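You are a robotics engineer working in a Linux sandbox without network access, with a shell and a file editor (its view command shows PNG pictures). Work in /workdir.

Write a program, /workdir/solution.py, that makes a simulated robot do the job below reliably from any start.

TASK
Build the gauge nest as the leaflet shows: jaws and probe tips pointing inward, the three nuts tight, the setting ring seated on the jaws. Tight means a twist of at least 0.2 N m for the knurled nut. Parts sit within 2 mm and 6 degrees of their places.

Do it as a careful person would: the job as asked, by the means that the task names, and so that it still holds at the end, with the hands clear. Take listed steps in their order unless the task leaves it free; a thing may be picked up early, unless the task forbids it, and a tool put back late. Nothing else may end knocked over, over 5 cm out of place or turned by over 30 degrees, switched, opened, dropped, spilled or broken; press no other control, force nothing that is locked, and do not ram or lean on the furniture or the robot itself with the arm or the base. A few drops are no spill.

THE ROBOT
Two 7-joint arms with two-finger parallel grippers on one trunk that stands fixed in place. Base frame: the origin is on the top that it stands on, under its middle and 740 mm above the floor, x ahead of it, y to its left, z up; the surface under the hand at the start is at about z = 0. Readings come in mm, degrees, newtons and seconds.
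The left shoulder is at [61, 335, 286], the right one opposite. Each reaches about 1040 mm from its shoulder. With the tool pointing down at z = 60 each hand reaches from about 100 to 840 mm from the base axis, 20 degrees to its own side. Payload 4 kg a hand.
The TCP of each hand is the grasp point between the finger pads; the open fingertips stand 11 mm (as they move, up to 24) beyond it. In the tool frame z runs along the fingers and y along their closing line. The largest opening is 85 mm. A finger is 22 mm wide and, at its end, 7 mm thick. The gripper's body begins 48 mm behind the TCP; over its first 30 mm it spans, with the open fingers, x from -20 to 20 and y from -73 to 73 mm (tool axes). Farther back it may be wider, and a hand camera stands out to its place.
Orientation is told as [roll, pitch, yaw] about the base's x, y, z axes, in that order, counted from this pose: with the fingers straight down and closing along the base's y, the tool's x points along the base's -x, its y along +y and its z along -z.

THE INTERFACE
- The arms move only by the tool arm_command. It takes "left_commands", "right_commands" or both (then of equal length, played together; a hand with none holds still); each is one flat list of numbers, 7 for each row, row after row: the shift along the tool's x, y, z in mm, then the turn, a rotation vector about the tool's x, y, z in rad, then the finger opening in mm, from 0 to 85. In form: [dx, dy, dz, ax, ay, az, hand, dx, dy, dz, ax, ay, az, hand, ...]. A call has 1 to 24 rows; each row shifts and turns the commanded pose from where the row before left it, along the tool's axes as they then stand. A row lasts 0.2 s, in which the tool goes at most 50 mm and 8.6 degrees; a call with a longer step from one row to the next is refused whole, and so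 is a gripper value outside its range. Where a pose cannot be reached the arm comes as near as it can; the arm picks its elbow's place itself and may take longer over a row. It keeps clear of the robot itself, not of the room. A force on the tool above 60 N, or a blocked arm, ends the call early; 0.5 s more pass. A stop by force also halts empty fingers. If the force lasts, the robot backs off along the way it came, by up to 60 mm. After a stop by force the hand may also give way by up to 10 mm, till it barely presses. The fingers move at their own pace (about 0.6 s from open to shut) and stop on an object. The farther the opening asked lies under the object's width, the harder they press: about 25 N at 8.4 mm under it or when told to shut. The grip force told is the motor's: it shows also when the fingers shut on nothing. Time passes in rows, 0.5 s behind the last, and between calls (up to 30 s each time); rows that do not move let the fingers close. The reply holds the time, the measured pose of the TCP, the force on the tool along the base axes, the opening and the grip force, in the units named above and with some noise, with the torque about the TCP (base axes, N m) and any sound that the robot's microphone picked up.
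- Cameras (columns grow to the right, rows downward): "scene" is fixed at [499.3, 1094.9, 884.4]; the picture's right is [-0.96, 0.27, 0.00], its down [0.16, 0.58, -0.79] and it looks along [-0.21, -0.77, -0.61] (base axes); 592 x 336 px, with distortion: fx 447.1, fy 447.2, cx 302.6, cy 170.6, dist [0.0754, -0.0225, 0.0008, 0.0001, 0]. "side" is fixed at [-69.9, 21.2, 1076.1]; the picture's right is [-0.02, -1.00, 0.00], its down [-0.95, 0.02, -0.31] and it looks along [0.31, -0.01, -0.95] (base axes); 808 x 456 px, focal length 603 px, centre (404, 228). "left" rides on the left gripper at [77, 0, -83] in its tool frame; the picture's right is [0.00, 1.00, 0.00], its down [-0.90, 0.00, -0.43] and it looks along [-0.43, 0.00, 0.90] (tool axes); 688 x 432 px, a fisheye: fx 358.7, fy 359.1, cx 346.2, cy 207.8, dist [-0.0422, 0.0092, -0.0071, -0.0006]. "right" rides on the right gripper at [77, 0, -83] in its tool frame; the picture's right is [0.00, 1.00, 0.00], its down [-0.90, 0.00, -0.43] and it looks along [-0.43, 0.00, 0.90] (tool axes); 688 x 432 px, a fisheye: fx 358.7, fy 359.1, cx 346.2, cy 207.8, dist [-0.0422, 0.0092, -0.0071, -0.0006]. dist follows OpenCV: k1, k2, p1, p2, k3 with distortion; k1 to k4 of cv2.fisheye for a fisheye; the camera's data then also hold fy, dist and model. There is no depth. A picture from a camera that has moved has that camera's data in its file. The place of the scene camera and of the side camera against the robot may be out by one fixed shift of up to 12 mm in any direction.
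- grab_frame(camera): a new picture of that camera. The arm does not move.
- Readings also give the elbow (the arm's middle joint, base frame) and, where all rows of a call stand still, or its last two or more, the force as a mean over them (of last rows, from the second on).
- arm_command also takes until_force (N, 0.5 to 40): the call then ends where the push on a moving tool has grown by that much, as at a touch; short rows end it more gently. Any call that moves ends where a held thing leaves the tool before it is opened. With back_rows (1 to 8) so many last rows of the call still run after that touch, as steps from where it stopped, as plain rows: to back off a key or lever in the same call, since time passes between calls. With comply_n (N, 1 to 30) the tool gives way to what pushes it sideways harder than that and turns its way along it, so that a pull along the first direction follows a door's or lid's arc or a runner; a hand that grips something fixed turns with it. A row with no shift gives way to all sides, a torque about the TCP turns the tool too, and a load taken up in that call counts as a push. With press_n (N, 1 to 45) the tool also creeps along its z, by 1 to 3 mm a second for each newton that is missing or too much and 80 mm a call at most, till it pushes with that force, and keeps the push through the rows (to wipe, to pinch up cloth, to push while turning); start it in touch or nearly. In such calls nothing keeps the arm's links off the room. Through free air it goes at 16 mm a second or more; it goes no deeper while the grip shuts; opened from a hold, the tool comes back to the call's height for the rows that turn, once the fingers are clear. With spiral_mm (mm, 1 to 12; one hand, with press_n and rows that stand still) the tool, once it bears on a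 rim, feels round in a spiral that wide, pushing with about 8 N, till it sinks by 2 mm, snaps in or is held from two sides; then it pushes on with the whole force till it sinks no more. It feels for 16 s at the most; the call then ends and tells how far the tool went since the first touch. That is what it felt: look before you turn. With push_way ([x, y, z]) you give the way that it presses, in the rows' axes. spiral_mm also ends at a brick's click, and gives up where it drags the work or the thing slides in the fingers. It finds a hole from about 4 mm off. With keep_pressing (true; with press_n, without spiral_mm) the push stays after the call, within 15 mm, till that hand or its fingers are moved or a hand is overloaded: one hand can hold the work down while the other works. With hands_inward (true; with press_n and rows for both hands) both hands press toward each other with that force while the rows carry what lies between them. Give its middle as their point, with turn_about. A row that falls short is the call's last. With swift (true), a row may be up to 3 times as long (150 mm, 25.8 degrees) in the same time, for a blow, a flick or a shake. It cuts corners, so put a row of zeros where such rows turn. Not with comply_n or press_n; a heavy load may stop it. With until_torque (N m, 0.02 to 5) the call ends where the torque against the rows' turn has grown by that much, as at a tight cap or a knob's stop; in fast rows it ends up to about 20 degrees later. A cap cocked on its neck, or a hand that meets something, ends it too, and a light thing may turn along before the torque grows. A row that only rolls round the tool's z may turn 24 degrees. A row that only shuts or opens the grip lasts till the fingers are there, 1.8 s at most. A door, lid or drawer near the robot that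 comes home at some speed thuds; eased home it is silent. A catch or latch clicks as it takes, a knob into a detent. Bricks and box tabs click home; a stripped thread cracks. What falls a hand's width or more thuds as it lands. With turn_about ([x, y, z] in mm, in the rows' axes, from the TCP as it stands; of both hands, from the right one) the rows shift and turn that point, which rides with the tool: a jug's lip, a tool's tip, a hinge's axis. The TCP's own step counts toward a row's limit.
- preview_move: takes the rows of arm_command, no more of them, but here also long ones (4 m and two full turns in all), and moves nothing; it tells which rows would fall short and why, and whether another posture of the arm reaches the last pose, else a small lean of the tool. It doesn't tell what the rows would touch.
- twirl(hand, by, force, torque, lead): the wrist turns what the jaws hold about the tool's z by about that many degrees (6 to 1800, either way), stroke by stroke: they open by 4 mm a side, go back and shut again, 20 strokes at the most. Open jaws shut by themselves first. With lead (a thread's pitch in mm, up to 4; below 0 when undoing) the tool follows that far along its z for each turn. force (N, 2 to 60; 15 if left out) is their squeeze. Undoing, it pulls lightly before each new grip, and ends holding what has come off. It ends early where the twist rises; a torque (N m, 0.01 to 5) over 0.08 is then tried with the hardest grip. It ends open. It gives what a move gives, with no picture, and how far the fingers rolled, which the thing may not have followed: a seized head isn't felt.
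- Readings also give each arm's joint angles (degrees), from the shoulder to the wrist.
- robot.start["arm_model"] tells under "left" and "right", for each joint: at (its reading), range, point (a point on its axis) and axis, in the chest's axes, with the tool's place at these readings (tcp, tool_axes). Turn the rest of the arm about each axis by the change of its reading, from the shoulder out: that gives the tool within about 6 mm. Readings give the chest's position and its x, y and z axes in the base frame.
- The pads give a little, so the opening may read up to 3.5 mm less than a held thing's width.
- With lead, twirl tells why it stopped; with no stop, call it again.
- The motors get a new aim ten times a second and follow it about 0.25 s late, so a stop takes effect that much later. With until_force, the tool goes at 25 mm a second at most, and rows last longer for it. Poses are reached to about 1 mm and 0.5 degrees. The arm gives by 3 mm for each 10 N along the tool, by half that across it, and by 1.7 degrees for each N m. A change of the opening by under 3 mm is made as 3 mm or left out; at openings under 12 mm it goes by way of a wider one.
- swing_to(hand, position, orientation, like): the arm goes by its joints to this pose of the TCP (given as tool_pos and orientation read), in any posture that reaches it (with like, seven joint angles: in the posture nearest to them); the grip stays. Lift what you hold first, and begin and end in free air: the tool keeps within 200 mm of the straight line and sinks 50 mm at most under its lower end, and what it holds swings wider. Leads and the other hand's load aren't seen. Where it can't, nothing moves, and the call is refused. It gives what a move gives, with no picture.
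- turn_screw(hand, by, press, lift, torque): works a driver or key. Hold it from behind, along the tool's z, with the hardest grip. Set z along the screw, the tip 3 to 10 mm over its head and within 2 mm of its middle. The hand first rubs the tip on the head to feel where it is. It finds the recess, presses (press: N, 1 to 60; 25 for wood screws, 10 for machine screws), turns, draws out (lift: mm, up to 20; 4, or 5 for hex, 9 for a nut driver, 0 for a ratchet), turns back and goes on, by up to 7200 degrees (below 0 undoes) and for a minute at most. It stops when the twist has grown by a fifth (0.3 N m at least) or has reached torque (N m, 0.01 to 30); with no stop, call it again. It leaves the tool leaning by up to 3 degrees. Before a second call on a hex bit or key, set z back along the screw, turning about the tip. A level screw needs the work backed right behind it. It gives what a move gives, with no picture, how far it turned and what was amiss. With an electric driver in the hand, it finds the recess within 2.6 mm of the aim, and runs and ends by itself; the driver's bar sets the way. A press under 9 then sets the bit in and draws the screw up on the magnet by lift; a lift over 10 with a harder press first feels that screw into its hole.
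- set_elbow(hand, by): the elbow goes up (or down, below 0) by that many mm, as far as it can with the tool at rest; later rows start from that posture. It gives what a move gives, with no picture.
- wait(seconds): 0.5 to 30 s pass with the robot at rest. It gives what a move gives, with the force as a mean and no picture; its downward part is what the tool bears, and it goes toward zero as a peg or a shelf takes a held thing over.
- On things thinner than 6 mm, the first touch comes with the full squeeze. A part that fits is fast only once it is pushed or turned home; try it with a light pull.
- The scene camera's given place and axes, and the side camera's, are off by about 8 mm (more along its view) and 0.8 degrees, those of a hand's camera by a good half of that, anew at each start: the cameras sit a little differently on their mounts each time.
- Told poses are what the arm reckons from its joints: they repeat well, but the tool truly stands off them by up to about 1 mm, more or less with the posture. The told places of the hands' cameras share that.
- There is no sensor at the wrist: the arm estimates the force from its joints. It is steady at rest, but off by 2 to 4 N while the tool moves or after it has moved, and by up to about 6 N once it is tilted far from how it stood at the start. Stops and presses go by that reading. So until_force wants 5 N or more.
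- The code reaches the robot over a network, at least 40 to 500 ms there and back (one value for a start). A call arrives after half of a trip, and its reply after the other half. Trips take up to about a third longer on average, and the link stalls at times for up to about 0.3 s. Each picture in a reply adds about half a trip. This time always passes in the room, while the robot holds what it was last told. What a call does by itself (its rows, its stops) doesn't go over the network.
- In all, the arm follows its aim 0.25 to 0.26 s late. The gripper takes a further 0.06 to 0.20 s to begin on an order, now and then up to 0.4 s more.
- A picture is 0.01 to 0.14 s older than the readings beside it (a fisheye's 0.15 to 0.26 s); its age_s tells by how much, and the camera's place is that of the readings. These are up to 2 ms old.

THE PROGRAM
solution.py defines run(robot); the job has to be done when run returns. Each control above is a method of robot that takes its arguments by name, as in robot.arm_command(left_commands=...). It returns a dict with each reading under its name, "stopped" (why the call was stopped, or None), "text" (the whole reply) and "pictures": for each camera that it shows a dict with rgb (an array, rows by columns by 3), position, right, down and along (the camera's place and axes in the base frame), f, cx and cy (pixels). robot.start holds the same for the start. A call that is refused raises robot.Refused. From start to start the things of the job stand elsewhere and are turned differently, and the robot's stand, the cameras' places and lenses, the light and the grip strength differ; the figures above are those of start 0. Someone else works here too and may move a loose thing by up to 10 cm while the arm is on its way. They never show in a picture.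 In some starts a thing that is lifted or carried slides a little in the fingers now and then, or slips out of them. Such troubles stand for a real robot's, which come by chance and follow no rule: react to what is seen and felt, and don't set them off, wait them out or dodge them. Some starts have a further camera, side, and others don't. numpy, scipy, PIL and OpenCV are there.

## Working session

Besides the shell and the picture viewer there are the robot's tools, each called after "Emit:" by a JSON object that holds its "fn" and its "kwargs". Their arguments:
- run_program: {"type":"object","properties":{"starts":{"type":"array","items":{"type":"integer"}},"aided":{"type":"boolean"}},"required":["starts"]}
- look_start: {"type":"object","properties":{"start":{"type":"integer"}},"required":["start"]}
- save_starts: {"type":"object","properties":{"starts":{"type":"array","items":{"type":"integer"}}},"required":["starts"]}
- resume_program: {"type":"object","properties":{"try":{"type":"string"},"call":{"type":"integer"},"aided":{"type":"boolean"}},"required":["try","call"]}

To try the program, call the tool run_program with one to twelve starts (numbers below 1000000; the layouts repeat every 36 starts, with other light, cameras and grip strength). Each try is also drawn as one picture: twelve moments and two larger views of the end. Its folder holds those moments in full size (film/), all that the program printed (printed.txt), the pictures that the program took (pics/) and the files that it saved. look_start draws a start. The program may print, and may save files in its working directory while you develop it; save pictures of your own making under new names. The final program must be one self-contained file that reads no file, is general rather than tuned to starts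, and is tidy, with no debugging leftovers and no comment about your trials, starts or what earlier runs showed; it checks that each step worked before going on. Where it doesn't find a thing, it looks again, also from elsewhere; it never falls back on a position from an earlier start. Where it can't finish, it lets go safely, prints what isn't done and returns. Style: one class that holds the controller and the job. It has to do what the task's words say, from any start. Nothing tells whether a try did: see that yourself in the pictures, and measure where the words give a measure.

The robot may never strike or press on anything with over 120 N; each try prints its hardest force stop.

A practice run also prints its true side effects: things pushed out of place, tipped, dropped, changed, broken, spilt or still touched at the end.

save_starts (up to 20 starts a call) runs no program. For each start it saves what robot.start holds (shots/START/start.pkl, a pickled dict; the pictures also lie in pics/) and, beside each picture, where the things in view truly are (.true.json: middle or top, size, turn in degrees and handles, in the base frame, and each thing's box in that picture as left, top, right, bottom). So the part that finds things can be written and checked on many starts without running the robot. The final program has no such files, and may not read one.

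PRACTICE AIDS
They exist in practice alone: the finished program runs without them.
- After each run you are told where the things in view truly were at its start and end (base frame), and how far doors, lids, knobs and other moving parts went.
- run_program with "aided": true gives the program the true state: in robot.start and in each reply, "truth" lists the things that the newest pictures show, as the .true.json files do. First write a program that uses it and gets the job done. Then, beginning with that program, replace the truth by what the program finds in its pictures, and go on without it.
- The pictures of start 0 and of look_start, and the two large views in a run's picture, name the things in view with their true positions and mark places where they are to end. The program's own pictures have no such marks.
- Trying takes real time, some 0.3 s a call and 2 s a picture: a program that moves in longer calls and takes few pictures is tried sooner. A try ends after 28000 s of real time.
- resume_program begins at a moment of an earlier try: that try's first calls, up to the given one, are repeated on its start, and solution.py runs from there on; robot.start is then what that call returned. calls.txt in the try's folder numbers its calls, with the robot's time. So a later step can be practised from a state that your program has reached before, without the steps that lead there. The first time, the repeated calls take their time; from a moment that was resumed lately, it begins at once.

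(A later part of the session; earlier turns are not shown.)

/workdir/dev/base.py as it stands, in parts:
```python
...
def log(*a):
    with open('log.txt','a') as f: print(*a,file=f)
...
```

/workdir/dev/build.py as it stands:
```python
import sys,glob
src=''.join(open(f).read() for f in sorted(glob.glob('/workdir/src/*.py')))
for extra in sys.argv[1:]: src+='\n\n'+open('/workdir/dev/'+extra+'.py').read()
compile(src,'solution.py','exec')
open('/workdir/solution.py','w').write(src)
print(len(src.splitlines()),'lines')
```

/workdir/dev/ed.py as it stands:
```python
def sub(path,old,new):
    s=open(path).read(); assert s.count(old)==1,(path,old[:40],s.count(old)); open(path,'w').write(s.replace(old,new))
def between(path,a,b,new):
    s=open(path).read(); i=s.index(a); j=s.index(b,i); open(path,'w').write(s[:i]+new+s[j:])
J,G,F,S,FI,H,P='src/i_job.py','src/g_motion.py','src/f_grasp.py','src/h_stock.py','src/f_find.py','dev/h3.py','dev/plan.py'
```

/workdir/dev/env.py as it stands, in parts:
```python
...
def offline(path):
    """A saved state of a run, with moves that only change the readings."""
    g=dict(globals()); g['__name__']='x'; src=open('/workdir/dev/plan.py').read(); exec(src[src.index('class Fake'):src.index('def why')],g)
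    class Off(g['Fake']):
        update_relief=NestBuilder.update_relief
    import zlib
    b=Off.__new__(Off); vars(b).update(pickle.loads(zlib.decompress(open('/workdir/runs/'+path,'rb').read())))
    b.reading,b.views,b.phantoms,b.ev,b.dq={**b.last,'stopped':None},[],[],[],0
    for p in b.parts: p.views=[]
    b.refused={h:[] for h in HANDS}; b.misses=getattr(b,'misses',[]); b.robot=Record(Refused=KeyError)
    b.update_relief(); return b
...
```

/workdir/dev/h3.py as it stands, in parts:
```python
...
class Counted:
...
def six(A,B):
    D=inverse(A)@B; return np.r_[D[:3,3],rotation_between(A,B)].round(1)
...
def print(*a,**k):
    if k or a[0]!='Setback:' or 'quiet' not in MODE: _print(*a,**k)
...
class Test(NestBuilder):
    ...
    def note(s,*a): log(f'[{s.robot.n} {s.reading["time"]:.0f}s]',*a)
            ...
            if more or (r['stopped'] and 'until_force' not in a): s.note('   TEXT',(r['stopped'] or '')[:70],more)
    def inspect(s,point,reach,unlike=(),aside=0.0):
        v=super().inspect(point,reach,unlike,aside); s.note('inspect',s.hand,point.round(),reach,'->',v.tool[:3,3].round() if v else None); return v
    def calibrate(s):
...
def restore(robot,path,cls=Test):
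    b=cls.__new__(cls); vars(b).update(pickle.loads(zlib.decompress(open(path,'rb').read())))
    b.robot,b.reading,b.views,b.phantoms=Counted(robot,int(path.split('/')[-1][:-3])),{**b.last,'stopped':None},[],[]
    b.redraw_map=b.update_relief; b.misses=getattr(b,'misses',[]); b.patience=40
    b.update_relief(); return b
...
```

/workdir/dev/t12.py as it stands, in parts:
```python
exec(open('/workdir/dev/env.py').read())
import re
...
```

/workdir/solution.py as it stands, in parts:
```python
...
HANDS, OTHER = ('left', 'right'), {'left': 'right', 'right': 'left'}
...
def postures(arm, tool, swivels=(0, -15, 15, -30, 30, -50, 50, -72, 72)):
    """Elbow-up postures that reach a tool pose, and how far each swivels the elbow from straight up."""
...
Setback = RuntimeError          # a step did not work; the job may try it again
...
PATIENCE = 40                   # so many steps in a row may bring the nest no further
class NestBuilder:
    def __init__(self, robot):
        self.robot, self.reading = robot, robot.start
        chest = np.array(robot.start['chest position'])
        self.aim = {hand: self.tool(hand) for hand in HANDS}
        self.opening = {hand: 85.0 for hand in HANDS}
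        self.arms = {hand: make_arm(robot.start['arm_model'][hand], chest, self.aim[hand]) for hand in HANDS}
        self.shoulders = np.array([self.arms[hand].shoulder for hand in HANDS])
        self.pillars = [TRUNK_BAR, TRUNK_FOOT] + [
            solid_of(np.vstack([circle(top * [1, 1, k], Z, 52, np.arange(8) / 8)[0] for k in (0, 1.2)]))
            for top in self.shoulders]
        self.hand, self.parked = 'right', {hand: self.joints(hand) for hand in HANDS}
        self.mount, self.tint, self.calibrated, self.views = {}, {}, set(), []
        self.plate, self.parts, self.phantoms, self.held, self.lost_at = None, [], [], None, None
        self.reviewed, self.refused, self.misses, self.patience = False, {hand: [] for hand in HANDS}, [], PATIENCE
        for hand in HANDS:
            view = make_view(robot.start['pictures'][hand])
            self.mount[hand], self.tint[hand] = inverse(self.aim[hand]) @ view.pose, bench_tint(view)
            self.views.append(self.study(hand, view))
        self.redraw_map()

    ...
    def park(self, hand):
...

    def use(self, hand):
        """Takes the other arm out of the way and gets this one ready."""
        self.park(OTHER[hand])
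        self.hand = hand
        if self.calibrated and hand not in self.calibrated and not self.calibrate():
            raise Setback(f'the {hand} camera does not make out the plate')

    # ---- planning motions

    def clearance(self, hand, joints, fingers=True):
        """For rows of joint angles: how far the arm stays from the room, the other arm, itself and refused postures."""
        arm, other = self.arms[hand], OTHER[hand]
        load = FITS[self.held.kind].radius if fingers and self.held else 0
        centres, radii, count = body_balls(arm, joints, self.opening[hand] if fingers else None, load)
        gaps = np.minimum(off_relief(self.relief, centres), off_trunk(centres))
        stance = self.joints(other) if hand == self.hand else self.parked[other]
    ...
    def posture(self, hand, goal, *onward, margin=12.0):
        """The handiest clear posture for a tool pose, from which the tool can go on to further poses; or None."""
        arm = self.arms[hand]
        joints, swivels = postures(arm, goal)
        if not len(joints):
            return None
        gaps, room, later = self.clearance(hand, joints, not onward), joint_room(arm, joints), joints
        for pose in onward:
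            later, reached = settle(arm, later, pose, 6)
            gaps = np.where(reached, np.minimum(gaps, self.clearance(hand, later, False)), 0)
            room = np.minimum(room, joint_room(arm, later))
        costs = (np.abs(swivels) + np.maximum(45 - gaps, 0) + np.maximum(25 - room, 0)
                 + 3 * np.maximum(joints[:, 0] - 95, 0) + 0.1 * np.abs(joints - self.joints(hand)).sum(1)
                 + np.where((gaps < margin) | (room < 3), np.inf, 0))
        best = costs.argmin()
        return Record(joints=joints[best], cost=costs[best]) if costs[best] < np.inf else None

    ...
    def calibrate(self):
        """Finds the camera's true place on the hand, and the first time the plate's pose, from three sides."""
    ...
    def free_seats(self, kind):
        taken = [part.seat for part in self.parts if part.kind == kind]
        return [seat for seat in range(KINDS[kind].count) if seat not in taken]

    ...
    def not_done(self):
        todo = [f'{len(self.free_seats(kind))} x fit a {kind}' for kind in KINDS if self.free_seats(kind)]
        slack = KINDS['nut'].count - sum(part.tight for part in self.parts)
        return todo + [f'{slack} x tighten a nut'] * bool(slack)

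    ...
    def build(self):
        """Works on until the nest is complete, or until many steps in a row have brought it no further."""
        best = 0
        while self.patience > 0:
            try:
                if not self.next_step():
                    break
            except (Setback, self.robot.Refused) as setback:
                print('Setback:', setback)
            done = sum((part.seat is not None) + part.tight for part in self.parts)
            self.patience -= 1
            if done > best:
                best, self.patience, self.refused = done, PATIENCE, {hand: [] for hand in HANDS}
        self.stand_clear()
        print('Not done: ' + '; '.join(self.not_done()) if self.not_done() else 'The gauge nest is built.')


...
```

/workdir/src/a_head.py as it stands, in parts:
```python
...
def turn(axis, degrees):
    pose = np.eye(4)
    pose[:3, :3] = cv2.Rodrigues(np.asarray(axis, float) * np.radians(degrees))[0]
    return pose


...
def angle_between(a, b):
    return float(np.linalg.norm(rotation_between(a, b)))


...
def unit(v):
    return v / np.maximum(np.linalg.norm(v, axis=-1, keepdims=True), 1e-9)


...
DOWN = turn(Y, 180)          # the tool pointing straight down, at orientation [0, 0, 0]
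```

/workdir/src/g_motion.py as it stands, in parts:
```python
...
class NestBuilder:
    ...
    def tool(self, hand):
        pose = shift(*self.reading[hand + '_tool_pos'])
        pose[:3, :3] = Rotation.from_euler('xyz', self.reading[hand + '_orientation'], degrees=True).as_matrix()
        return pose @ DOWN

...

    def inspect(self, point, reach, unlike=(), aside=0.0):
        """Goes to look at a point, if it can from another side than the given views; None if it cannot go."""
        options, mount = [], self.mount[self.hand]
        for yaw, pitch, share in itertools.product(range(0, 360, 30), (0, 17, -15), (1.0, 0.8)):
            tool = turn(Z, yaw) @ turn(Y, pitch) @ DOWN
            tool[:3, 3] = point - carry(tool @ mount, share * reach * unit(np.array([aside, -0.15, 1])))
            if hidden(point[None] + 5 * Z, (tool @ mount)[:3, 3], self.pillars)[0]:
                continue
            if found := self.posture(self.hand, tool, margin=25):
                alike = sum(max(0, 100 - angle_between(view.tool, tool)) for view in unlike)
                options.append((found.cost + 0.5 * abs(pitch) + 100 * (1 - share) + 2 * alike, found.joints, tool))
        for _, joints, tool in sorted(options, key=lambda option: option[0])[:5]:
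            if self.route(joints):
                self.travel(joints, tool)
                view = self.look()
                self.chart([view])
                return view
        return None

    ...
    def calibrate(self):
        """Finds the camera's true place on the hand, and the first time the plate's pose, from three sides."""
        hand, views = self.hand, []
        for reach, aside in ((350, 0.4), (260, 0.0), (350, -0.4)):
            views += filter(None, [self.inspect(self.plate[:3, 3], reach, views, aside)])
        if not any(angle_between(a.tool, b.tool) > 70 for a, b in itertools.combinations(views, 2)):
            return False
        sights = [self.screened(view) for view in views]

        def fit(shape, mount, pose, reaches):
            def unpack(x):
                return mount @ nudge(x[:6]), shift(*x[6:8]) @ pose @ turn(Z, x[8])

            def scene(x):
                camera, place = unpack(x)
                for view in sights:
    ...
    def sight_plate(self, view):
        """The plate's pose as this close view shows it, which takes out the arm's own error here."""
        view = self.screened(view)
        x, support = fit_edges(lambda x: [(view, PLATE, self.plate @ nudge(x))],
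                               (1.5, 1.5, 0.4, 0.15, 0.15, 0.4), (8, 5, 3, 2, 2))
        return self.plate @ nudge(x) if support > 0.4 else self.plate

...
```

```bash
cd /workdir && for s in 124 127 129; do d=runs/044_start$s/.link; ls $d | grep -c call; f=$(ls -t $d | grep call | head -1); ls -la --time-style=full-iso $d/$f | cut -c30-; head -c 300 $d/$f | strings | head -3; done; python3 - <<'EOF'
exec(open('dev/ed.py').read())
between(G,"    def use(self, hand):","    # ---- planning motions","""    def use(self, hand):
        \"\"\"Takes the other arm out of the way and gets this one ready; if that fails, plans do without it.\"\"\"
        self.park(OTHER[hand])
        self.hand, self.spared = hand, self.spared - {hand}
        if self.calibrated and hand not in self.calibrated and not self.calibrate():
            self.spared = {hand}
            self.use(OTHER[hand])
            raise Setback(f'the {hand} camera does not make out the plate')

""")
sub(G,"""        joints, swivels = postures(arm, goal)
        if not len(joints):
""","""        joints, swivels = postures(arm, goal)
        if not len(joints) or hand in self.spared:
""")
sub(G,"""        self.mount, self.tint, self.calibrated, self.views = {}, {}, set(), []
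""","""        self.mount, self.tint, self.calibrated, self.spared, self.views = {}, {}, set(), set(), []
""")
sub(J,"""                best, self.patience, self.refused = done, PATIENCE, {hand: [] for hand in HANDS}
""","""                best, self.patience = done, PATIENCE
                self.refused, self.spared = {hand: [] for hand in HANDS}, set()
""")
sub(H,"b.misses=getattr(b,'misses',[]); b.patience=40","b.misses=getattr(b,'misses',[]); b.patience=40; b.spared=set()")
sub('dev/env.py',"b.refused={h:[] for h in HANDS};","b.refused={h:[] for h in HANDS}; b.spared=set();")
EOF
cat > dev/h7.py <<'EOF'
class Jaws(Test):
    def next_step(s):
        if not s.free_seats('jaw'): return False
        return super().next_step()
def run(robot):
    b=Jaws(Counted(robot))
    try: b.build()
    except Exception: log(traceback.format_exc()); print(traceback.format_exc()[-600:])
    b.note('END',b.not_done(),'cpu',time.process_time())
EOF
python3 dev/build.py base h3 h7; sed -n '/def drag(/,/def pick(/p' solution.py
```

```text
74
026-12-25 13:05:09.419725051 +0000 runs/044_start124/.link/call74
48
026-12-25 13:05:09.675304076 +0000 runs/044_start127/.link/call48
67
026-12-25 13:05:02.515852933 +0000 runs/044_start129/.link/call67
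2279 lines
    def drag(self, plan):
        """Draws a part along under the shut fingers; it is looked for anew afterwards."""
        self.use(plan.hand)
        self.note_miss(plan.part, plan.start)
        self.grip(0)
        self.travel(plan.joints, shift(z=HOVER) @ plan.start)
        self.move(shift(z=15) @ plan.start)
        self.move(shift(z=-8) @ plan.start, step=4, until_force=6)
        here, line = self.aim[self.hand], (plan.end - plan.start)[:3, 3]
        self.move(shift(*line) @ here, step=5, press_n=8, push_way=(-here[2, :3]).tolist())
        self.aim[self.hand] = self.tool(self.hand)
        self.lift(HOVER)
        self.grip(40)
        self.bare |= shade_of(plan.part)
        self.forget(plan.part)
        self.lost_at, self.reviewed = (plan.part.pose[:3, 3] + line / 2) * [1, 1, 0], False

    def pick(self, plan):
    def drag(s,p):
        s.note('DRAG',p.hand,p.part.kind,p.part.pose[:3,3].round(),(p.end-p.start)[:3,3].round(),p.start[:3,2].round(2),round(p.cost)); super().drag(p)
    def measure_hold(s,v):
        H=s.held.hold
        try: super().measure_hold(v)
        finally: s.note(' hold',six(inverse(H),inverse(s.held.hold)),'sup %.2f'%edge_support(v,SHAPES[s.held.kind],v.tool@inverse(s.held.hold)))
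    def sight_plate(s,v):
        P=super().sight_plate(v); s.note(' plate',six(s.plate,P),'sup %.2f'%edge_support(s.screened(v),PLATE,P)); return P
    def send(s,steps,openings=None,**o):
        r=super().send(steps,openings,**o)
        if s.rec is not None: s.rec.append(round(100*s.reading[s.hand+'_wrist_torque'][2])); s.gf=max(s.gf,s.reading[s.hand+'_gripper_force'])
        if 'turn_about' in o and (r or s.robot.n%8==0): s.note('  run',s.state(),s.joints(s.hand).round())
        if 'spiral_mm' in o: s.note('  spiral',s.tool(s.hand)[:3,3],s.state()[:40])
        if 'push_way' in o: s.note('  dragged',s.tool(s.hand)[:3,3],s.state()[:40])
        if 'until_torque' in o: s.note('  stroke',s.state(),s.joints(s.hand).round())
        if 'until_force' in o and r: s.note('  touch',s.tool(s.hand)[:3,3],'w',s.width(s.hand))
        return r
    def lower(s,g):
        ok=super().lower(g); s.note(' lower',ok,six(g,s.tool(s.hand))); return ok
    def run_down(s,*a):
        if 'fast' not in MODE: super().run_down(*a)
    def nip_up(s,*a):
        if 'fast' in MODE: return True
        s.rec=[]; ok=super().nip_up(*a); R=np.array(s.rec[:len(s.rec)//17*17]).reshape(-1,17); s.note(' nip',ok,s.gf,len(R),*([(R[:,6:16].mean(0)-R[:,:5].mean()).round().astype(int),(R[:,6:16].mean(1)-R[:,:5].mean(1)).round().astype(int)] if len(R) else [])); s.rec=None; return ok
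    def seat_score(s,p,V):
        if 'fast' in MODE and p.kind=='nut' and p.tight: p.pose=shift(z=NUT_START)@p.pose; return 1
        sc=super().seat_score(p,V); s.note(' sits',p.kind,sc and round(sc,2)); return sc
    def fit(s,seating):
        if 'toss' in MODE:
            if not hasattr(s,'rng'): s.rng=np.random.default_rng(int(abs(s.robot.start['right_tool_pos'][0])*100)); s.tossed={}
            k=s.held.kind
            if s.tossed.get(k,0)<(1 if k in('ring','probe') else 2) and s.rng.random()<0.6:
                for _ in range(30):
                    a=s.aim[s.hand]; p=a[:3,3]+s.rng.random()*(s.plate[:3,3]-a[:3,3])*[1,1,0]; p[2]=95+20*s.rng.random()
                    T=shift(*p)@turn(Z,s.rng.random()*360)@turn(Y,s.rng.random()*(20 if k=='ring' else 30 if k=='nut' else 60))@turn(Z,s.rng.random()*360)@DOWN
                    f=s.posture(s.hand,T,margin=20)
                    if f and s.route(f.joints):
                        s.tossed[k]=s.tossed.get(k,0)+1; s.travel(f.joints,T); s.held=None; s.grip(85); s.lost_at,s.reviewed=p*[1,1,0],False
                        raise Setback(f'TOSSED {k} {p.round()}')
        super().fit(seating)
    def release(s,pose,seat=None):
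        s.note(' release',pose[:3,3].round(),seat); return super().release(pose,seat)
def restore(robot,path,cls=Test):
    b=cls.__new__(cls); vars(b).update(pickle.loads(zlib.decompress(open(path,'rb').read())))
    b.robot,b.reading,b.views,b.phantoms=Counted(robot,int(path.split('/')[-1][:-3])),{**b.last,'stopped':None},[],[]
    b.redraw_map=b.update_relief; b.misses=getattr(b,'misses',[]); b.patience=40; b.spared=set()
    b.update_relief(); return b
def run(robot):
    RESUME=open('/workdir/dev/resume.txt').read().strip()
    if RESUME: RESUME=min((f'/workdir/runs/{p}.pz' for p in RESUME.split()),key=lambda p:np.abs(np.array([pickle.loads(zlib.decompress(open(p,'rb').read()))['last'][k] for k in ('left_tool_pos','right_tool_pos')])-[robot.start['left_tool_pos'],robot.start['right_tool_pos']]).sum())
    b=restore(robot,RESUME) if RESUME else Test(Counted(robot))
    try: b.build()
    except Exception: log(traceback.format_exc()); print(traceback.format_exc()[-600:])
    b.note('END',b.not_done(),'cpu',time.process_time())


class Jaws(Test):
    def next_step(s):
        if not s.free_seats('jaw'): return False
        return super().next_step()
def run(robot):
    b=Jaws(Counted(robot))
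    try: b.build()
    except Exception: log(traceback.format_exc()); print(traceback.format_exc()[-600:])
    b.note('END',b.not_done(),'cpu',time.process_time())bash: strings: command not found
bash: strings: command not found
bash: strings: command not found
```

Emit:
{"fn": "run_program", "kwargs": {"starts": [133,124], "aided": true}}

```text
start 133: the program ran to its end; ended at 223 s after 110 calls; force stops 0; side effects: none; picture: runs/045_start133/film.png
truly, at the start (base frame, mm): stepped jaw middle [296.0, -377.0, 12.0], turned 153.0 degrees; probe cradle middle [157.0, -1091.0, 18.0], turned 74.0 degrees; gauge probe middle [306.0, -1105.0, 7.0], turned -130.0 degrees; stepped jaw middle [554.0, -406.0, 12.0], turned 154.0 degrees; probe cradle middle [157.0, -793.0, 18.0], turned 21.0 degrees; gauge probe middle [236.0, -803.0, 7.0], turned 37.0 degrees; stepped jaw middle [221.0, -696.0, 12.0], turned 66.0 degrees; probe cradle middle [392.0, -814.0, 18.0], turned -169.0 degrees; gauge probe middle [439.0, -1006.0, 7.0], turned -18.0 degrees; setting ring middle [65.0, -653.0, 13.0], turned 43.0 degrees; knurled nut middle [427.0, -884.0, 7.0], turned 0.0 degrees; knurled nut middle [329.0, -789.0, 7.0], turned -26.0 degrees; knurled nut middle [311.0, -708.0, 7.0], turned 160.0 degrees; leaflet middle [537.0, -50.0, 133.0], turned -90.0 degrees; cage ring middle [353.0, -13.0, 6.0], turned 180.0 degrees; inner race middle [350.0, 75.0, 17.0], turned -70.0 degrees
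truly, at the end (base frame, mm): stepped jaw middle [262.0, -583.0, 24.0], turned -120.0 degrees; probe cradle middle [157.0, -1091.0, 18.0], turned 74.0 degrees; gauge probe middle [306.0, -1105.0, 7.0], turned -130.0 degrees; stepped jaw middle [261.0, -492.0, 24.0], turned 121.0 degrees; probe cradle middle [157.0, -793.0, 18.0], turned 21.0 degrees; gauge probe middle [236.0, -803.0, 7.0], turned 37.0 degrees; stepped jaw middle [340.0, -538.0, 24.0], turned 0.0 degrees; probe cradle middle [392.0, -814.0, 18.0], turned -169.0 degrees; gauge probe middle [439.0, -1006.0, 7.0], turned -18.0 degrees; setting ring middle [65.0, -653.0, 13.0], turned 43.0 degrees; knurled nut middle [427.0, -884.0, 7.0], turned 0.0 degrees; knurled nut middle [329.0, -789.0, 7.0], turned -26.0 degrees; knurled nut middle [311.0, -708.0, 7.0], turned 160.0 degrees; thumb nut middle [203.0, 495.0, 7.0], turned 180.0 degrees; thumb nut middle [203.0, 565.0, 7.0], turned 180.0 degrees; probe rest middle [243.0, -932.0, 11.0], turned -90.0 degrees
Not done: 3 x fit a nut; 3 x fit a cradle; 3 x fit a probe; 1 x fit a ring; 3 x tighten a nut

start 124: the program ran to its end; ended at 213 s after 97 calls; force stops 0; side effects: none; picture: runs/045_start124/film.png
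truly, at the start (base frame, mm): stepped jaw middle [338.0, -136.0, 12.0], turned 32.0 degrees; probe cradle middle [326.0, -595.0, 18.0], turned -59.0 degrees; gauge probe middle [460.0, -739.0, 7.0], turned 37.0 degrees; stepped jaw middle [178.0, -248.0, 12.0], turned -73.0 degrees; probe cradle middle [463.0, -543.0, 18.0], turned 128.0 degrees; gauge probe middle [309.0, -485.0, 7.0], turned -80.0 degrees; stepped jaw middle [214.0, -339.0, 12.0], turned 138.0 degrees; probe cradle middle [247.0, -481.0, 18.0], turned -175.0 degrees; gauge probe middle [373.0, -486.0, 7.0], turned -153.0 degrees; setting ring middle [404.0, -849.0, 13.0], turned -159.0 degrees; knurled nut middle [279.0, -746.0, 7.0], turned 17.0 degrees; knurled nut middle [394.0, -585.0, 7.0], turned 82.0 degrees; knurled nut middle [156.0, -682.0, 7.0], turned -88.0 degrees; rubber boot middle [393.0, 28.0, 35.0], turned -180.0 degrees; leaflet middle [587.0, 200.0, 133.0], turned -90.0 degrees; probe rest middle [293.0, -682.0, 11.0], turned -90.0 degrees
truly, at the end (base frame, mm): stepped jaw middle [312.0, -243.0, 24.0], turned 120.0 degrees; probe cradle middle [326.0, -595.0, 18.0], turned -59.0 degrees; gauge probe middle [460.0, -739.0, 7.0], turned 37.0 degrees; stepped jaw middle [391.0, -288.0, 24.0], turned 0.0 degrees; probe cradle middle [463.0, -543.0, 18.0], turned 128.0 degrees; gauge probe middle [309.0, -485.0, 7.0], turned -80.0 degrees; stepped jaw middle [312.0, -334.0, 24.0], turned -120.0 degrees; probe cradle middle [247.0, -481.0, 18.0], turned -175.0 degrees; gauge probe middle [373.0, -486.0, 7.0], turned -153.0 degrees; setting ring middle [404.0, -849.0, 13.0], turned -159.0 degrees; knurled nut middle [279.0, -746.0, 7.0], turned 17.0 degrees; knurled nut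 middle [394.0, -585.0, 7.0], turned 82.0 degrees; knurled nut middle [156.0, -682.0, 7.0], turned -88.0 degrees; inner race middle [400.0, 325.0, 17.0], turned -70.0 degrees; ball cage middle [368.0, 410.0, 9.0], turned -98.0 degrees; outer race middle [263.0, 410.0, 13.0], turned -78.0 degrees
Not done: 3 x fit a nut; 3 x fit a cradle; 3 x fit a probe; 1 x fit a ring; 3 x tighten a nut
```

```bash
cd /workdir && grep -E "PICK|SETBACK|calibrate|STOCK|DRAG|release|inspect left" runs/045_start133/log.txt | cut -c1-200; ls runs/045_start133/st
```

```text
[19 37s] calibrate right True [-4.6 -1.  -1.8  0.3  0.   0.2] [ 287.48 -537.77    0.  ] -0.07
[25 63s] STOCK c(155,-793)1.12 c(392,-813)1.18 c(157,-1090)1.23 j(296,-376)1.18 j(220,-697)1.23 j(555,-406)1.23 n(329,-789)1.26 n(311,-709)1.23 n(427,-883)1.27 p(435,-1005)1.47 p(234,-804)1.42 p(306,-
[25 63s] PICK right jaw [ 220. -697.    0.] tilt 0 w 22 cost 77 seat 0
[39 89s]  release [ 340. -538.   12.] 0
[43 92s] PICK right jaw [ 296. -376.    0.] tilt 0 w 22 cost 80 seat 2
[57 115s]  release [ 262. -583.   13.] 2
[61 118s] PICK left jaw [ 555. -406.    0.] tilt 63 w 22 cost 134 MOVE
[62 123s] inspect left [ 287. -538.    0.] 350 -> None
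[62 123s] inspect left [ 287. -538.    0.] 260 -> None
[62 123s] inspect left [ 287. -538.    0.] 350 -> None
[62 123s] calibrate left False [0. 0. 0. 0. 0. 0.] [ 287.48 -537.77    0.  ] -0.07
[62 123s] SETBACK the left camera does not make out the plate
[66 131s] SETBACK no way to grasp a jaw
[69 134s] SETBACK no way to grasp a jaw
[69 134s] DRAG right jaw [ 554. -406.    0.] [-61.  35.   0.] [ 0.17 -0.3  -0.94] -127
[90 193s] PICK right jaw [ 495. -371.    0.] tilt 0 w 22 cost 97 seat 1
[104 215s]  release [ 261. -492.   12.] 1
0.pz
25.pz
43.pz
61.pz
62.pz
66.pz
69.pz
76.pz
83.pz
90.pz
```

```bash
cd /workdir && python3 - <<'EOF'
exec(open('dev/ed.py').read())
sub(G,"""    def inspect(self, point, reach, unlike=(), aside=0.0):
        \"\"\"Goes to look at a point, if it can from another side than the given views; None if it cannot go.\"\"\"
        options, mount = [], self.mount[self.hand]
""","""    def inspect(self, point, reach, unlike=(), aside=0.0, lean=0.0):
        \"\"\"Goes to look at a point, if it can from another side than the given views; None if it cannot go.\"\"\"
        options, mount = [], self.mount[self.hand]
        outward = turn(unit(np.cross(point - self.arms[self.hand].shoulder, Z)), lean)
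""")
sub(G,"            tool = turn(Z, yaw) @ turn(Y, pitch) @ DOWN\n            tool[:3, 3] = point","            tool = outward @ turn(Z, yaw) @ turn(Y, pitch) @ DOWN\n            tool[:3, 3] = point")
sub(G,"""        for reach, aside in ((350, 0.4), (260, 0.0), (350, -0.4)):
            views += filter(None, [self.inspect(self.plate[:3, 3], reach, views, aside)])
        if not any(angle_between(a.tool, b.tool) > 70 for a, b in itertools.combinations(views, 2)):
            return False
""","""        for lean in (0, 35):
            for reach, aside in ((350, 0.4), (260, 0.0), (350, -0.4)):
                views += filter(None, [self.inspect(self.plate[:3, 3], reach, views, aside, lean)])
            if any(angle_between(a.tool, b.tool) > 70 for a, b in itertools.combinations(views, 2)):
                break
        else:
            return False
""")
sub(H,"""    def inspect(s,point,reach,unlike=(),aside=0.0):
        v=super().inspect(point,reach,unlike,aside); s.note('inspect',s.hand,point.round(),reach,'->',""","""    def inspect(s,point,reach,unlike=(),aside=0.0,lean=0.0):
        v=super().inspect(point,reach,unlike,aside,lean); s.note('inspect',s.hand,point.round(),reach,lean,'->',""")
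EOF
sed -n '/^def turn(/,/^def nudge/p' src/a_head.py
cat > dev/h7.py <<'EOF'
class Jaws(Test):
    def get_bearings(s):
        super().get_bearings()
        if abs(s.plate[0,3]-288)>20:
            s.use('left')
            for v in s.views[-3:]:
                s.note('SEEN',six(s.plate,s.sight_plate(v)))
            raise KeyError
    def next_step(s):
        if not s.free_seats('jaw'): return False
        return super().next_step()
def run(robot):
    b=Jaws(Counted(robot))
    try: b.build()
    except KeyError: pass
    except Exception: log(traceback.format_exc()); print(traceback.format_exc()[-600:])
    import resource
    b.note('END',b.not_done(),'cpu',time.process_time(),'MB',resource.getrusage(0).ru_maxrss/1e3)
EOF
python3 dev/build.py base h3 h7
```

```text
def turn(axis, degrees):
    pose = np.eye(4)
    pose[:3, :3] = cv2.Rodrigues(np.asarray(axis, float) * np.radians(degrees))[0]
    return pose


def nudge(six):
2292 lines
```

Emit:
{"fn": "run_program", "kwargs": {"starts": [133,126,105,83], "aided": true}}

```text
start 133: the program ran to its end; ended at 233 s after 110 calls; force stops 0; side effects: none; picture: runs/046_start133/film.png
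truly, at the start (base frame, mm): stepped jaw middle [296.0, -377.0, 12.0], turned 153.0 degrees; probe cradle middle [157.0, -1091.0, 18.0], turned 74.0 degrees; gauge probe middle [306.0, -1105.0, 7.0], turned -130.0 degrees; stepped jaw middle [554.0, -406.0, 12.0], turned 154.0 degrees; probe cradle middle [157.0, -793.0, 18.0], turned 21.0 degrees; gauge probe middle [236.0, -803.0, 7.0], turned 37.0 degrees; stepped jaw middle [221.0, -696.0, 12.0], turned 66.0 degrees; probe cradle middle [392.0, -814.0, 18.0], turned -169.0 degrees; gauge probe middle [439.0, -1006.0, 7.0], turned -18.0 degrees; setting ring middle [65.0, -653.0, 13.0], turned 43.0 degrees; knurled nut middle [427.0, -884.0, 7.0], turned 0.0 degrees; knurled nut middle [329.0, -789.0, 7.0], turned -26.0 degrees; knurled nut middle [311.0, -708.0, 7.0], turned 160.0 degrees; leaflet middle [537.0, -50.0, 133.0], turned -90.0 degrees; cage ring middle [353.0, -13.0, 6.0], turned 180.0 degrees; inner race middle [350.0, 75.0, 17.0], turned -70.0 degrees
truly, at the end (base frame, mm): stepped jaw middle [262.0, -583.0, 24.0], turned -120.0 degrees; probe cradle middle [157.0, -1091.0, 18.0], turned 74.0 degrees; gauge probe middle [306.0, -1105.0, 7.0], turned -130.0 degrees; stepped jaw middle [261.0, -492.0, 24.0], turned 121.0 degrees; probe cradle middle [157.0, -793.0, 18.0], turned 21.0 degrees; gauge probe middle [236.0, -803.0, 7.0], turned 37.0 degrees; stepped jaw middle [340.0, -538.0, 24.0], turned 0.0 degrees; probe cradle middle [392.0, -814.0, 18.0], turned -169.0 degrees; gauge probe middle [439.0, -1006.0, 7.0], turned -18.0 degrees; setting ring middle [65.0, -653.0, 13.0], turned 43.0 degrees; knurled nut middle [427.0, -884.0, 7.0], turned 0.0 degrees; knurled nut middle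 [329.0, -789.0, 7.0], turned -26.0 degrees; knurled nut middle [311.0, -708.0, 7.0], turned 160.0 degrees; probe rest middle [243.0, -932.0, 11.0], turned -90.0 degrees; ball cage middle [318.0, 160.0, 9.0], turned -98.0 degrees
Not done: 3 x fit a nut; 3 x fit a cradle; 3 x fit a probe; 1 x fit a ring; 3 x tighten a nut

start 126: the program ran to its end; ended at 123 s after 39 calls; force stops 0; side effects: none; picture: runs/046_start126/film.png
truly, at the start (base frame, mm): stepped jaw middle [215.0, -386.0, 12.0], turned 54.0 degrees; probe cradle middle [358.0, -616.0, 18.0], turned 28.0 degrees; gauge probe middle [95.0, -532.0, 7.0], turned -20.0 degrees; stepped jaw middle [281.0, -311.0, 12.0], turned 44.0 degrees; probe cradle middle [521.0, -895.0, 18.0], turned -94.0 degrees; gauge probe middle [296.0, -970.0, 7.0], turned 59.0 degrees; stepped jaw middle [355.0, -269.0, 12.0], turned -116.0 degrees; probe cradle middle [202.0, -585.0, 18.0], turned 143.0 degrees; gauge probe middle [140.0, -815.0, 7.0], turned 140.0 degrees; setting ring middle [271.0, -753.0, 13.0], turned -178.0 degrees; knurled nut middle [75.0, -659.0, 7.0], turned 6.0 degrees; knurled nut middle [461.0, -690.0, 7.0], turned -15.0 degrees; knurled nut middle [404.0, -842.0, 7.0], turned 109.0 degrees; leaflet middle [587.0, 0.0, 133.0], turned -90.0 degrees; cage ring middle [403.0, 37.0, 6.0], turned 180.0 degrees; rubber boot middle [393.0, -172.0, 35.0], turned 180.0 degrees
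truly, at the end (base frame, mm): stepped jaw middle [215.0, -386.0, 12.0], turned 54.0 degrees; probe cradle middle [358.0, -616.0, 18.0], turned 28.0 degrees; gauge probe middle [95.0, -532.0, 7.0], turned -20.0 degrees; stepped jaw middle [281.0, -311.0, 12.0], turned 44.0 degrees; probe cradle middle [521.0, -895.0, 18.0], turned -94.0 degrees; gauge probe middle [296.0, -970.0, 7.0], turned 59.0 degrees; stepped jaw middle [355.0, -269.0, 12.0], turned -116.0 degrees; probe cradle middle [202.0, -585.0, 18.0], turned 143.0 degrees; gauge probe middle [140.0, -815.0, 7.0], turned 140.0 degrees; setting ring middle [271.0, -753.0, 13.0], turned -178.0 degrees; knurled nut middle [75.0, -659.0, 7.0], turned 6.0 degrees; knurled nut middle [461.0, -690.0, 7.0], turned -15.0 degrees; knurled nut middle [404.0, -842.0, 7.0], turned 109.0 degrees; rubber boot middle [393.0, -172.0, 35.0], turned 180.0 degrees; steel ball middle [297.0, -183.0, 16.0], turned 180.0 degrees; steel ball middle [263.0, -183.0, 16.0], turned 180.0 degrees

start 105: the program ran to its end; ended at 103 s after 36 calls; force stops 0; side effects: none; picture: runs/046_start105/film.png
truly, at the start (base frame, mm): stepped jaw middle [417.0, -327.0, 12.0], turned 157.0 degrees; probe cradle middle [277.0, -967.0, 18.0], turned 65.0 degrees; gauge probe middle [314.0, -1074.0, 7.0], turned -127.0 degrees; stepped jaw middle [324.0, -306.0, 12.0], turned 23.0 degrees; probe cradle middle [456.0, -616.0, 18.0], turned -75.0 degrees; gauge probe middle [425.0, -751.0, 7.0], turned 121.0 degrees; stepped jaw middle [159.0, -577.0, 12.0], turned 139.0 degrees; probe cradle middle [368.0, -631.0, 18.0], turned 89.0 degrees; gauge probe middle [514.0, -957.0, 7.0], turned -110.0 degrees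; setting ring middle [267.0, -725.0, 13.0], turned -8.0 degrees; knurled nut middle [411.0, -902.0, 7.0], turned -128.0 degrees; knurled nut middle [441.0, -1038.0, 7.0], turned -144.0 degrees; knurled nut middle [93.0, -706.0, 7.0], turned 66.0 degrees; leaflet middle [587.0, 0.0, 133.0], turned -90.0 degrees; rubber boot middle [393.0, -172.0, 35.0], turned 180.0 degrees; cage ring middle [403.0, 37.0, 6.0], turned 180.0 degrees
truly, at the end (base frame, mm): stepped jaw middle [417.0, -327.0, 12.0], turned 157.0 degrees; probe cradle middle [277.0, -967.0, 18.0], turned 65.0 degrees; gauge probe middle [314.0, -1074.0, 7.0], turned -127.0 degrees; stepped jaw middle [324.0, -306.0, 12.0], turned 23.0 degrees; probe cradle middle [456.0, -616.0, 18.0], turned -75.0 degrees; gauge probe middle [425.0, -751.0, 7.0], turned 121.0 degrees; stepped jaw middle [159.0, -577.0, 12.0], turned 139.0 degrees; probe cradle middle [368.0, -631.0, 18.0], turned 89.0 degrees; gauge probe middle [514.0, -957.0, 7.0], turned -110.0 degrees; setting ring middle [267.0, -725.0, 13.0], turned -8.0 degrees; knurled nut middle [411.0, -902.0, 7.0], turned -128.0 degrees; knurled nut middle [441.0, -1038.0, 7.0], turned -144.0 degrees; knurled nut middle [93.0, -706.0, 7.0], turned 66.0 degrees; rubber boot middle [393.0, -172.0, 35.0], turned 180.0 degrees; steel ball middle [297.0, -183.0, 16.0], turned 180.0 degrees; steel ball middle [263.0, -183.0, 16.0], turned 180.0 degrees

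start 83: the program ran to its end; ended at 99 s after 31 calls; force stops 0; side effects: none; picture: runs/046_start83/film.png
truly, at the start (base frame, mm): stepped jaw middle [224.0, -398.0, 12.0], turned -151.0 degrees; probe cradle middle [601.0, -867.0, 18.0], turned 94.0 degrees; gauge probe middle [250.0, -971.0, 7.0], turned -83.0 degrees; stepped jaw middle [363.0, -339.0, 12.0], turned 82.0 degrees; probe cradle middle [482.0, -915.0, 18.0], turned -64.0 degrees; gauge probe middle [323.0, -645.0, 7.0], turned -95.0 degrees; stepped jaw middle [355.0, -273.0, 12.0], turned -22.0 degrees; probe cradle middle [394.0, -749.0, 18.0], turned -35.0 degrees; gauge probe middle [177.0, -614.0, 7.0], turned -49.0 degrees; setting ring middle [175.0, -715.0, 13.0], turned 92.0 degrees; knurled nut middle [492.0, -996.0, 7.0], turned 106.0 degrees; knurled nut middle [388.0, -664.0, 7.0], turned -145.0 degrees; knurled nut middle [489.0, -848.0, 7.0], turned 57.0 degrees; leaflet middle [587.0, 0.0, 133.0], turned -90.0 degrees; probe rest middle [293.0, -882.0, 11.0], turned -90.0 degrees; rubber boot middle [393.0, -172.0, 35.0], turned 180.0 degrees
truly, at the end (base frame, mm): stepped jaw middle [224.0, -398.0, 12.0], turned -151.0 degrees; probe cradle middle [601.0, -867.0, 18.0], turned 94.0 degrees; gauge probe middle [250.0, -971.0, 7.0], turned -83.0 degrees; stepped jaw middle [363.0, -339.0, 12.0], turned 82.0 degrees; probe cradle middle [482.0, -915.0, 18.0], turned -64.0 degrees; gauge probe middle [323.0, -645.0, 7.0], turned -95.0 degrees; stepped jaw middle [355.0, -273.0, 12.0], turned -22.0 degrees; probe cradle middle [394.0, -749.0, 18.0], turned -35.0 degrees; gauge probe middle [177.0, -614.0, 7.0], turned -49.0 degrees; setting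 ring middle [175.0, -715.0, 13.0], turned 92.0 degrees; knurled nut middle [492.0, -996.0, 7.0], turned 106.0 degrees; knurled nut middle [388.0, -664.0, 7.0], turned -145.0 degrees; knurled nut middle [489.0, -848.0, 7.0], turned 57.0 degrees; steel ball middle [263.0, -183.0, 16.0], turned 180.0 degrees; steel ball middle [229.0, -183.0, 16.0], turned 180.0 degrees; steel ball middle [297.0, -183.0, 16.0], turned 180.0 degrees
```

```bash
cd /workdir && for s in 133 126 105 83; do echo "== $s"; grep -E "SETBACK|calibrate|SEEN|DRAG|inspect left|END|PICK left|refine" runs/046_start$s/log.txt | grep -v "refine [cnpr]" | tail -17 | sed 's/  */ /g' | cut -c1-140; done
```

```text
== 133
[19 37s] calibrate right True [-5.1 -0.8 -1.8 0.3 0.1 0. ] [ 287.28 -537.98 0. ] 0.09
[29 73s] refine jaw [-0.6 -0.1 0. 0. 0. -0.5] 1.15
[48 116s] refine jaw [0.3 0. 0. 0. 0. 0.4] 1.1
[62 138s] PICK left jaw [ 555. -406. 0.] tilt 63 w 22 cost 135 MOVE
[63 142s] inspect left [ 287. -538. 0.] 350 0 -> None
[63 142s] inspect left [ 287. -538. 0.] 260 0 -> None
[63 142s] inspect left [ 287. -538. 0.] 350 0 -> None
[67 150s] inspect left [ 287. -538. 0.] 350 35 -> [ 351. -473. 246.]
[70 159s] inspect left [ 287. -538. 0.] 260 35 -> [ 262. -447. 136.]
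[73 164s] inspect left [ 287. -538. 0.] 350 35 -> [ 383. -391. 196.]
[73 164s] calibrate left True [-0.1 2.7 -6.1 -0.1 0.3 0.6] [ 287.28 -537.98 0. ] 0.09
[78 180s] refine jaw [-0.6 -0.9 0. 0. 0. -0.4] 1.04
[94 211s] refine jaw [ 1. -0.3 0. 0. 0. 0.3] 1.03
[110 233s] END ['3 x fit a nut', '3 x fit a cradle', '3 x fit a probe', '1 x fit a ring', '3 x tighten a nut'] cpu 33.74015279 MB 430.524
== 126
[22 49s] calibrate right True [-3.6 3.3 -4.6 -0.1 -0.5 0.3] [ 337.79 -488.25 0. ] -0.08
[36 110s] inspect left [ 338. -488. 0.] 350 0 -> [ 360. -352. 224.]
[36 110s] inspect left [ 338. -488. 0.] 260 0 -> None
[39 122s] inspect left [ 338. -488. 0.] 350 0 -> [ 336. -338. 216.]
[39 122s] calibrate left True [ 2.6 -1.8 4.5 0. -0.2 0.5] [ 337.79 -488.25 0. ] -0.08
[39 122s] SEEN [-0.1 -0.1 -0.2 0. -0. 0. ]
[39 122s] SEEN [-0.4 0.5 0. 0. -0. -0.3]
[39 122s] SEEN [-0.4 0.5 -0. 0. -0. -0.4]
[39 122s] END ['3 x fit a jaw', '3 x fit a nut', '3 x fit a cradle', '3 x fit a probe', '1 x fit a ring', '3 x tighten a nut'] cpu 33.618456
== 105
[22 43s] calibrate right True [-2.9 1.3 0.7 0.1 -0.5 -0.3] [ 337.53 -488.43 0. ] -0.09
[33 92s] inspect left [ 338. -488. 0.] 350 0 -> [ 360. -351. 224.]
[33 92s] inspect left [ 338. -488. 0.] 260 0 -> None
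[36 103s] inspect left [ 338. -488. 0.] 350 0 -> [ 334. -340. 215.]
[36 103s] calibrate left True [-0.5 2.9 -7.2 -0.3 0.3 0.3] [ 337.53 -488.43 0. ] -0.09
[36 103s] SEEN [-0.1 -0.2 -0.2 0. 0. -0.1]
[36 103s] SEEN [-1.2 0.5 0. 0. -0. -0.5]
[36 103s] SEEN [-1.2 0.5 -0. 0. 0. -0.5]
[36 103s] END ['3 x fit a jaw', '3 x fit a nut', '3 x fit a cradle', '3 x fit a probe', '1 x fit a ring', '3 x tighten a nut'] cpu 30.930392
== 83
[16 44s] calibrate right True [ 5. 3.8 6. -0.4 0.3 -0.3] [ 337.07 -487.73 0. ] 0.01
[28 88s] inspect left [ 337. -488. 0.] 350 0 -> [ 264. -357. 216.]
[28 88s] inspect left [ 337. -488. 0.] 260 0 -> None
[31 99s] inspect left [ 337. -488. 0.] 350 0 -> [ 250. -380. 224.]
[31 99s] calibrate left True [ 1.6 3.5 -6. -0.2 0.8 0.5] [ 337.07 -487.73 0. ] 0.01
[31 99s] SEEN [-0.2 -0.1 -0.1 0.2 0. 0.1]
[31 99s] SEEN [ 1.7 0.1 0. 0. 0. -0.2]
[31 99s] SEEN [ 1.7 0.1 0. 0. -0. 0. ]
[31 99s] END ['3 x fit a jaw', '3 x fit a nut', '3 x fit a cradle', '3 x fit a probe', '1 x fit a ring', '3 x tighten a nut'] cpu 25.8824460
```

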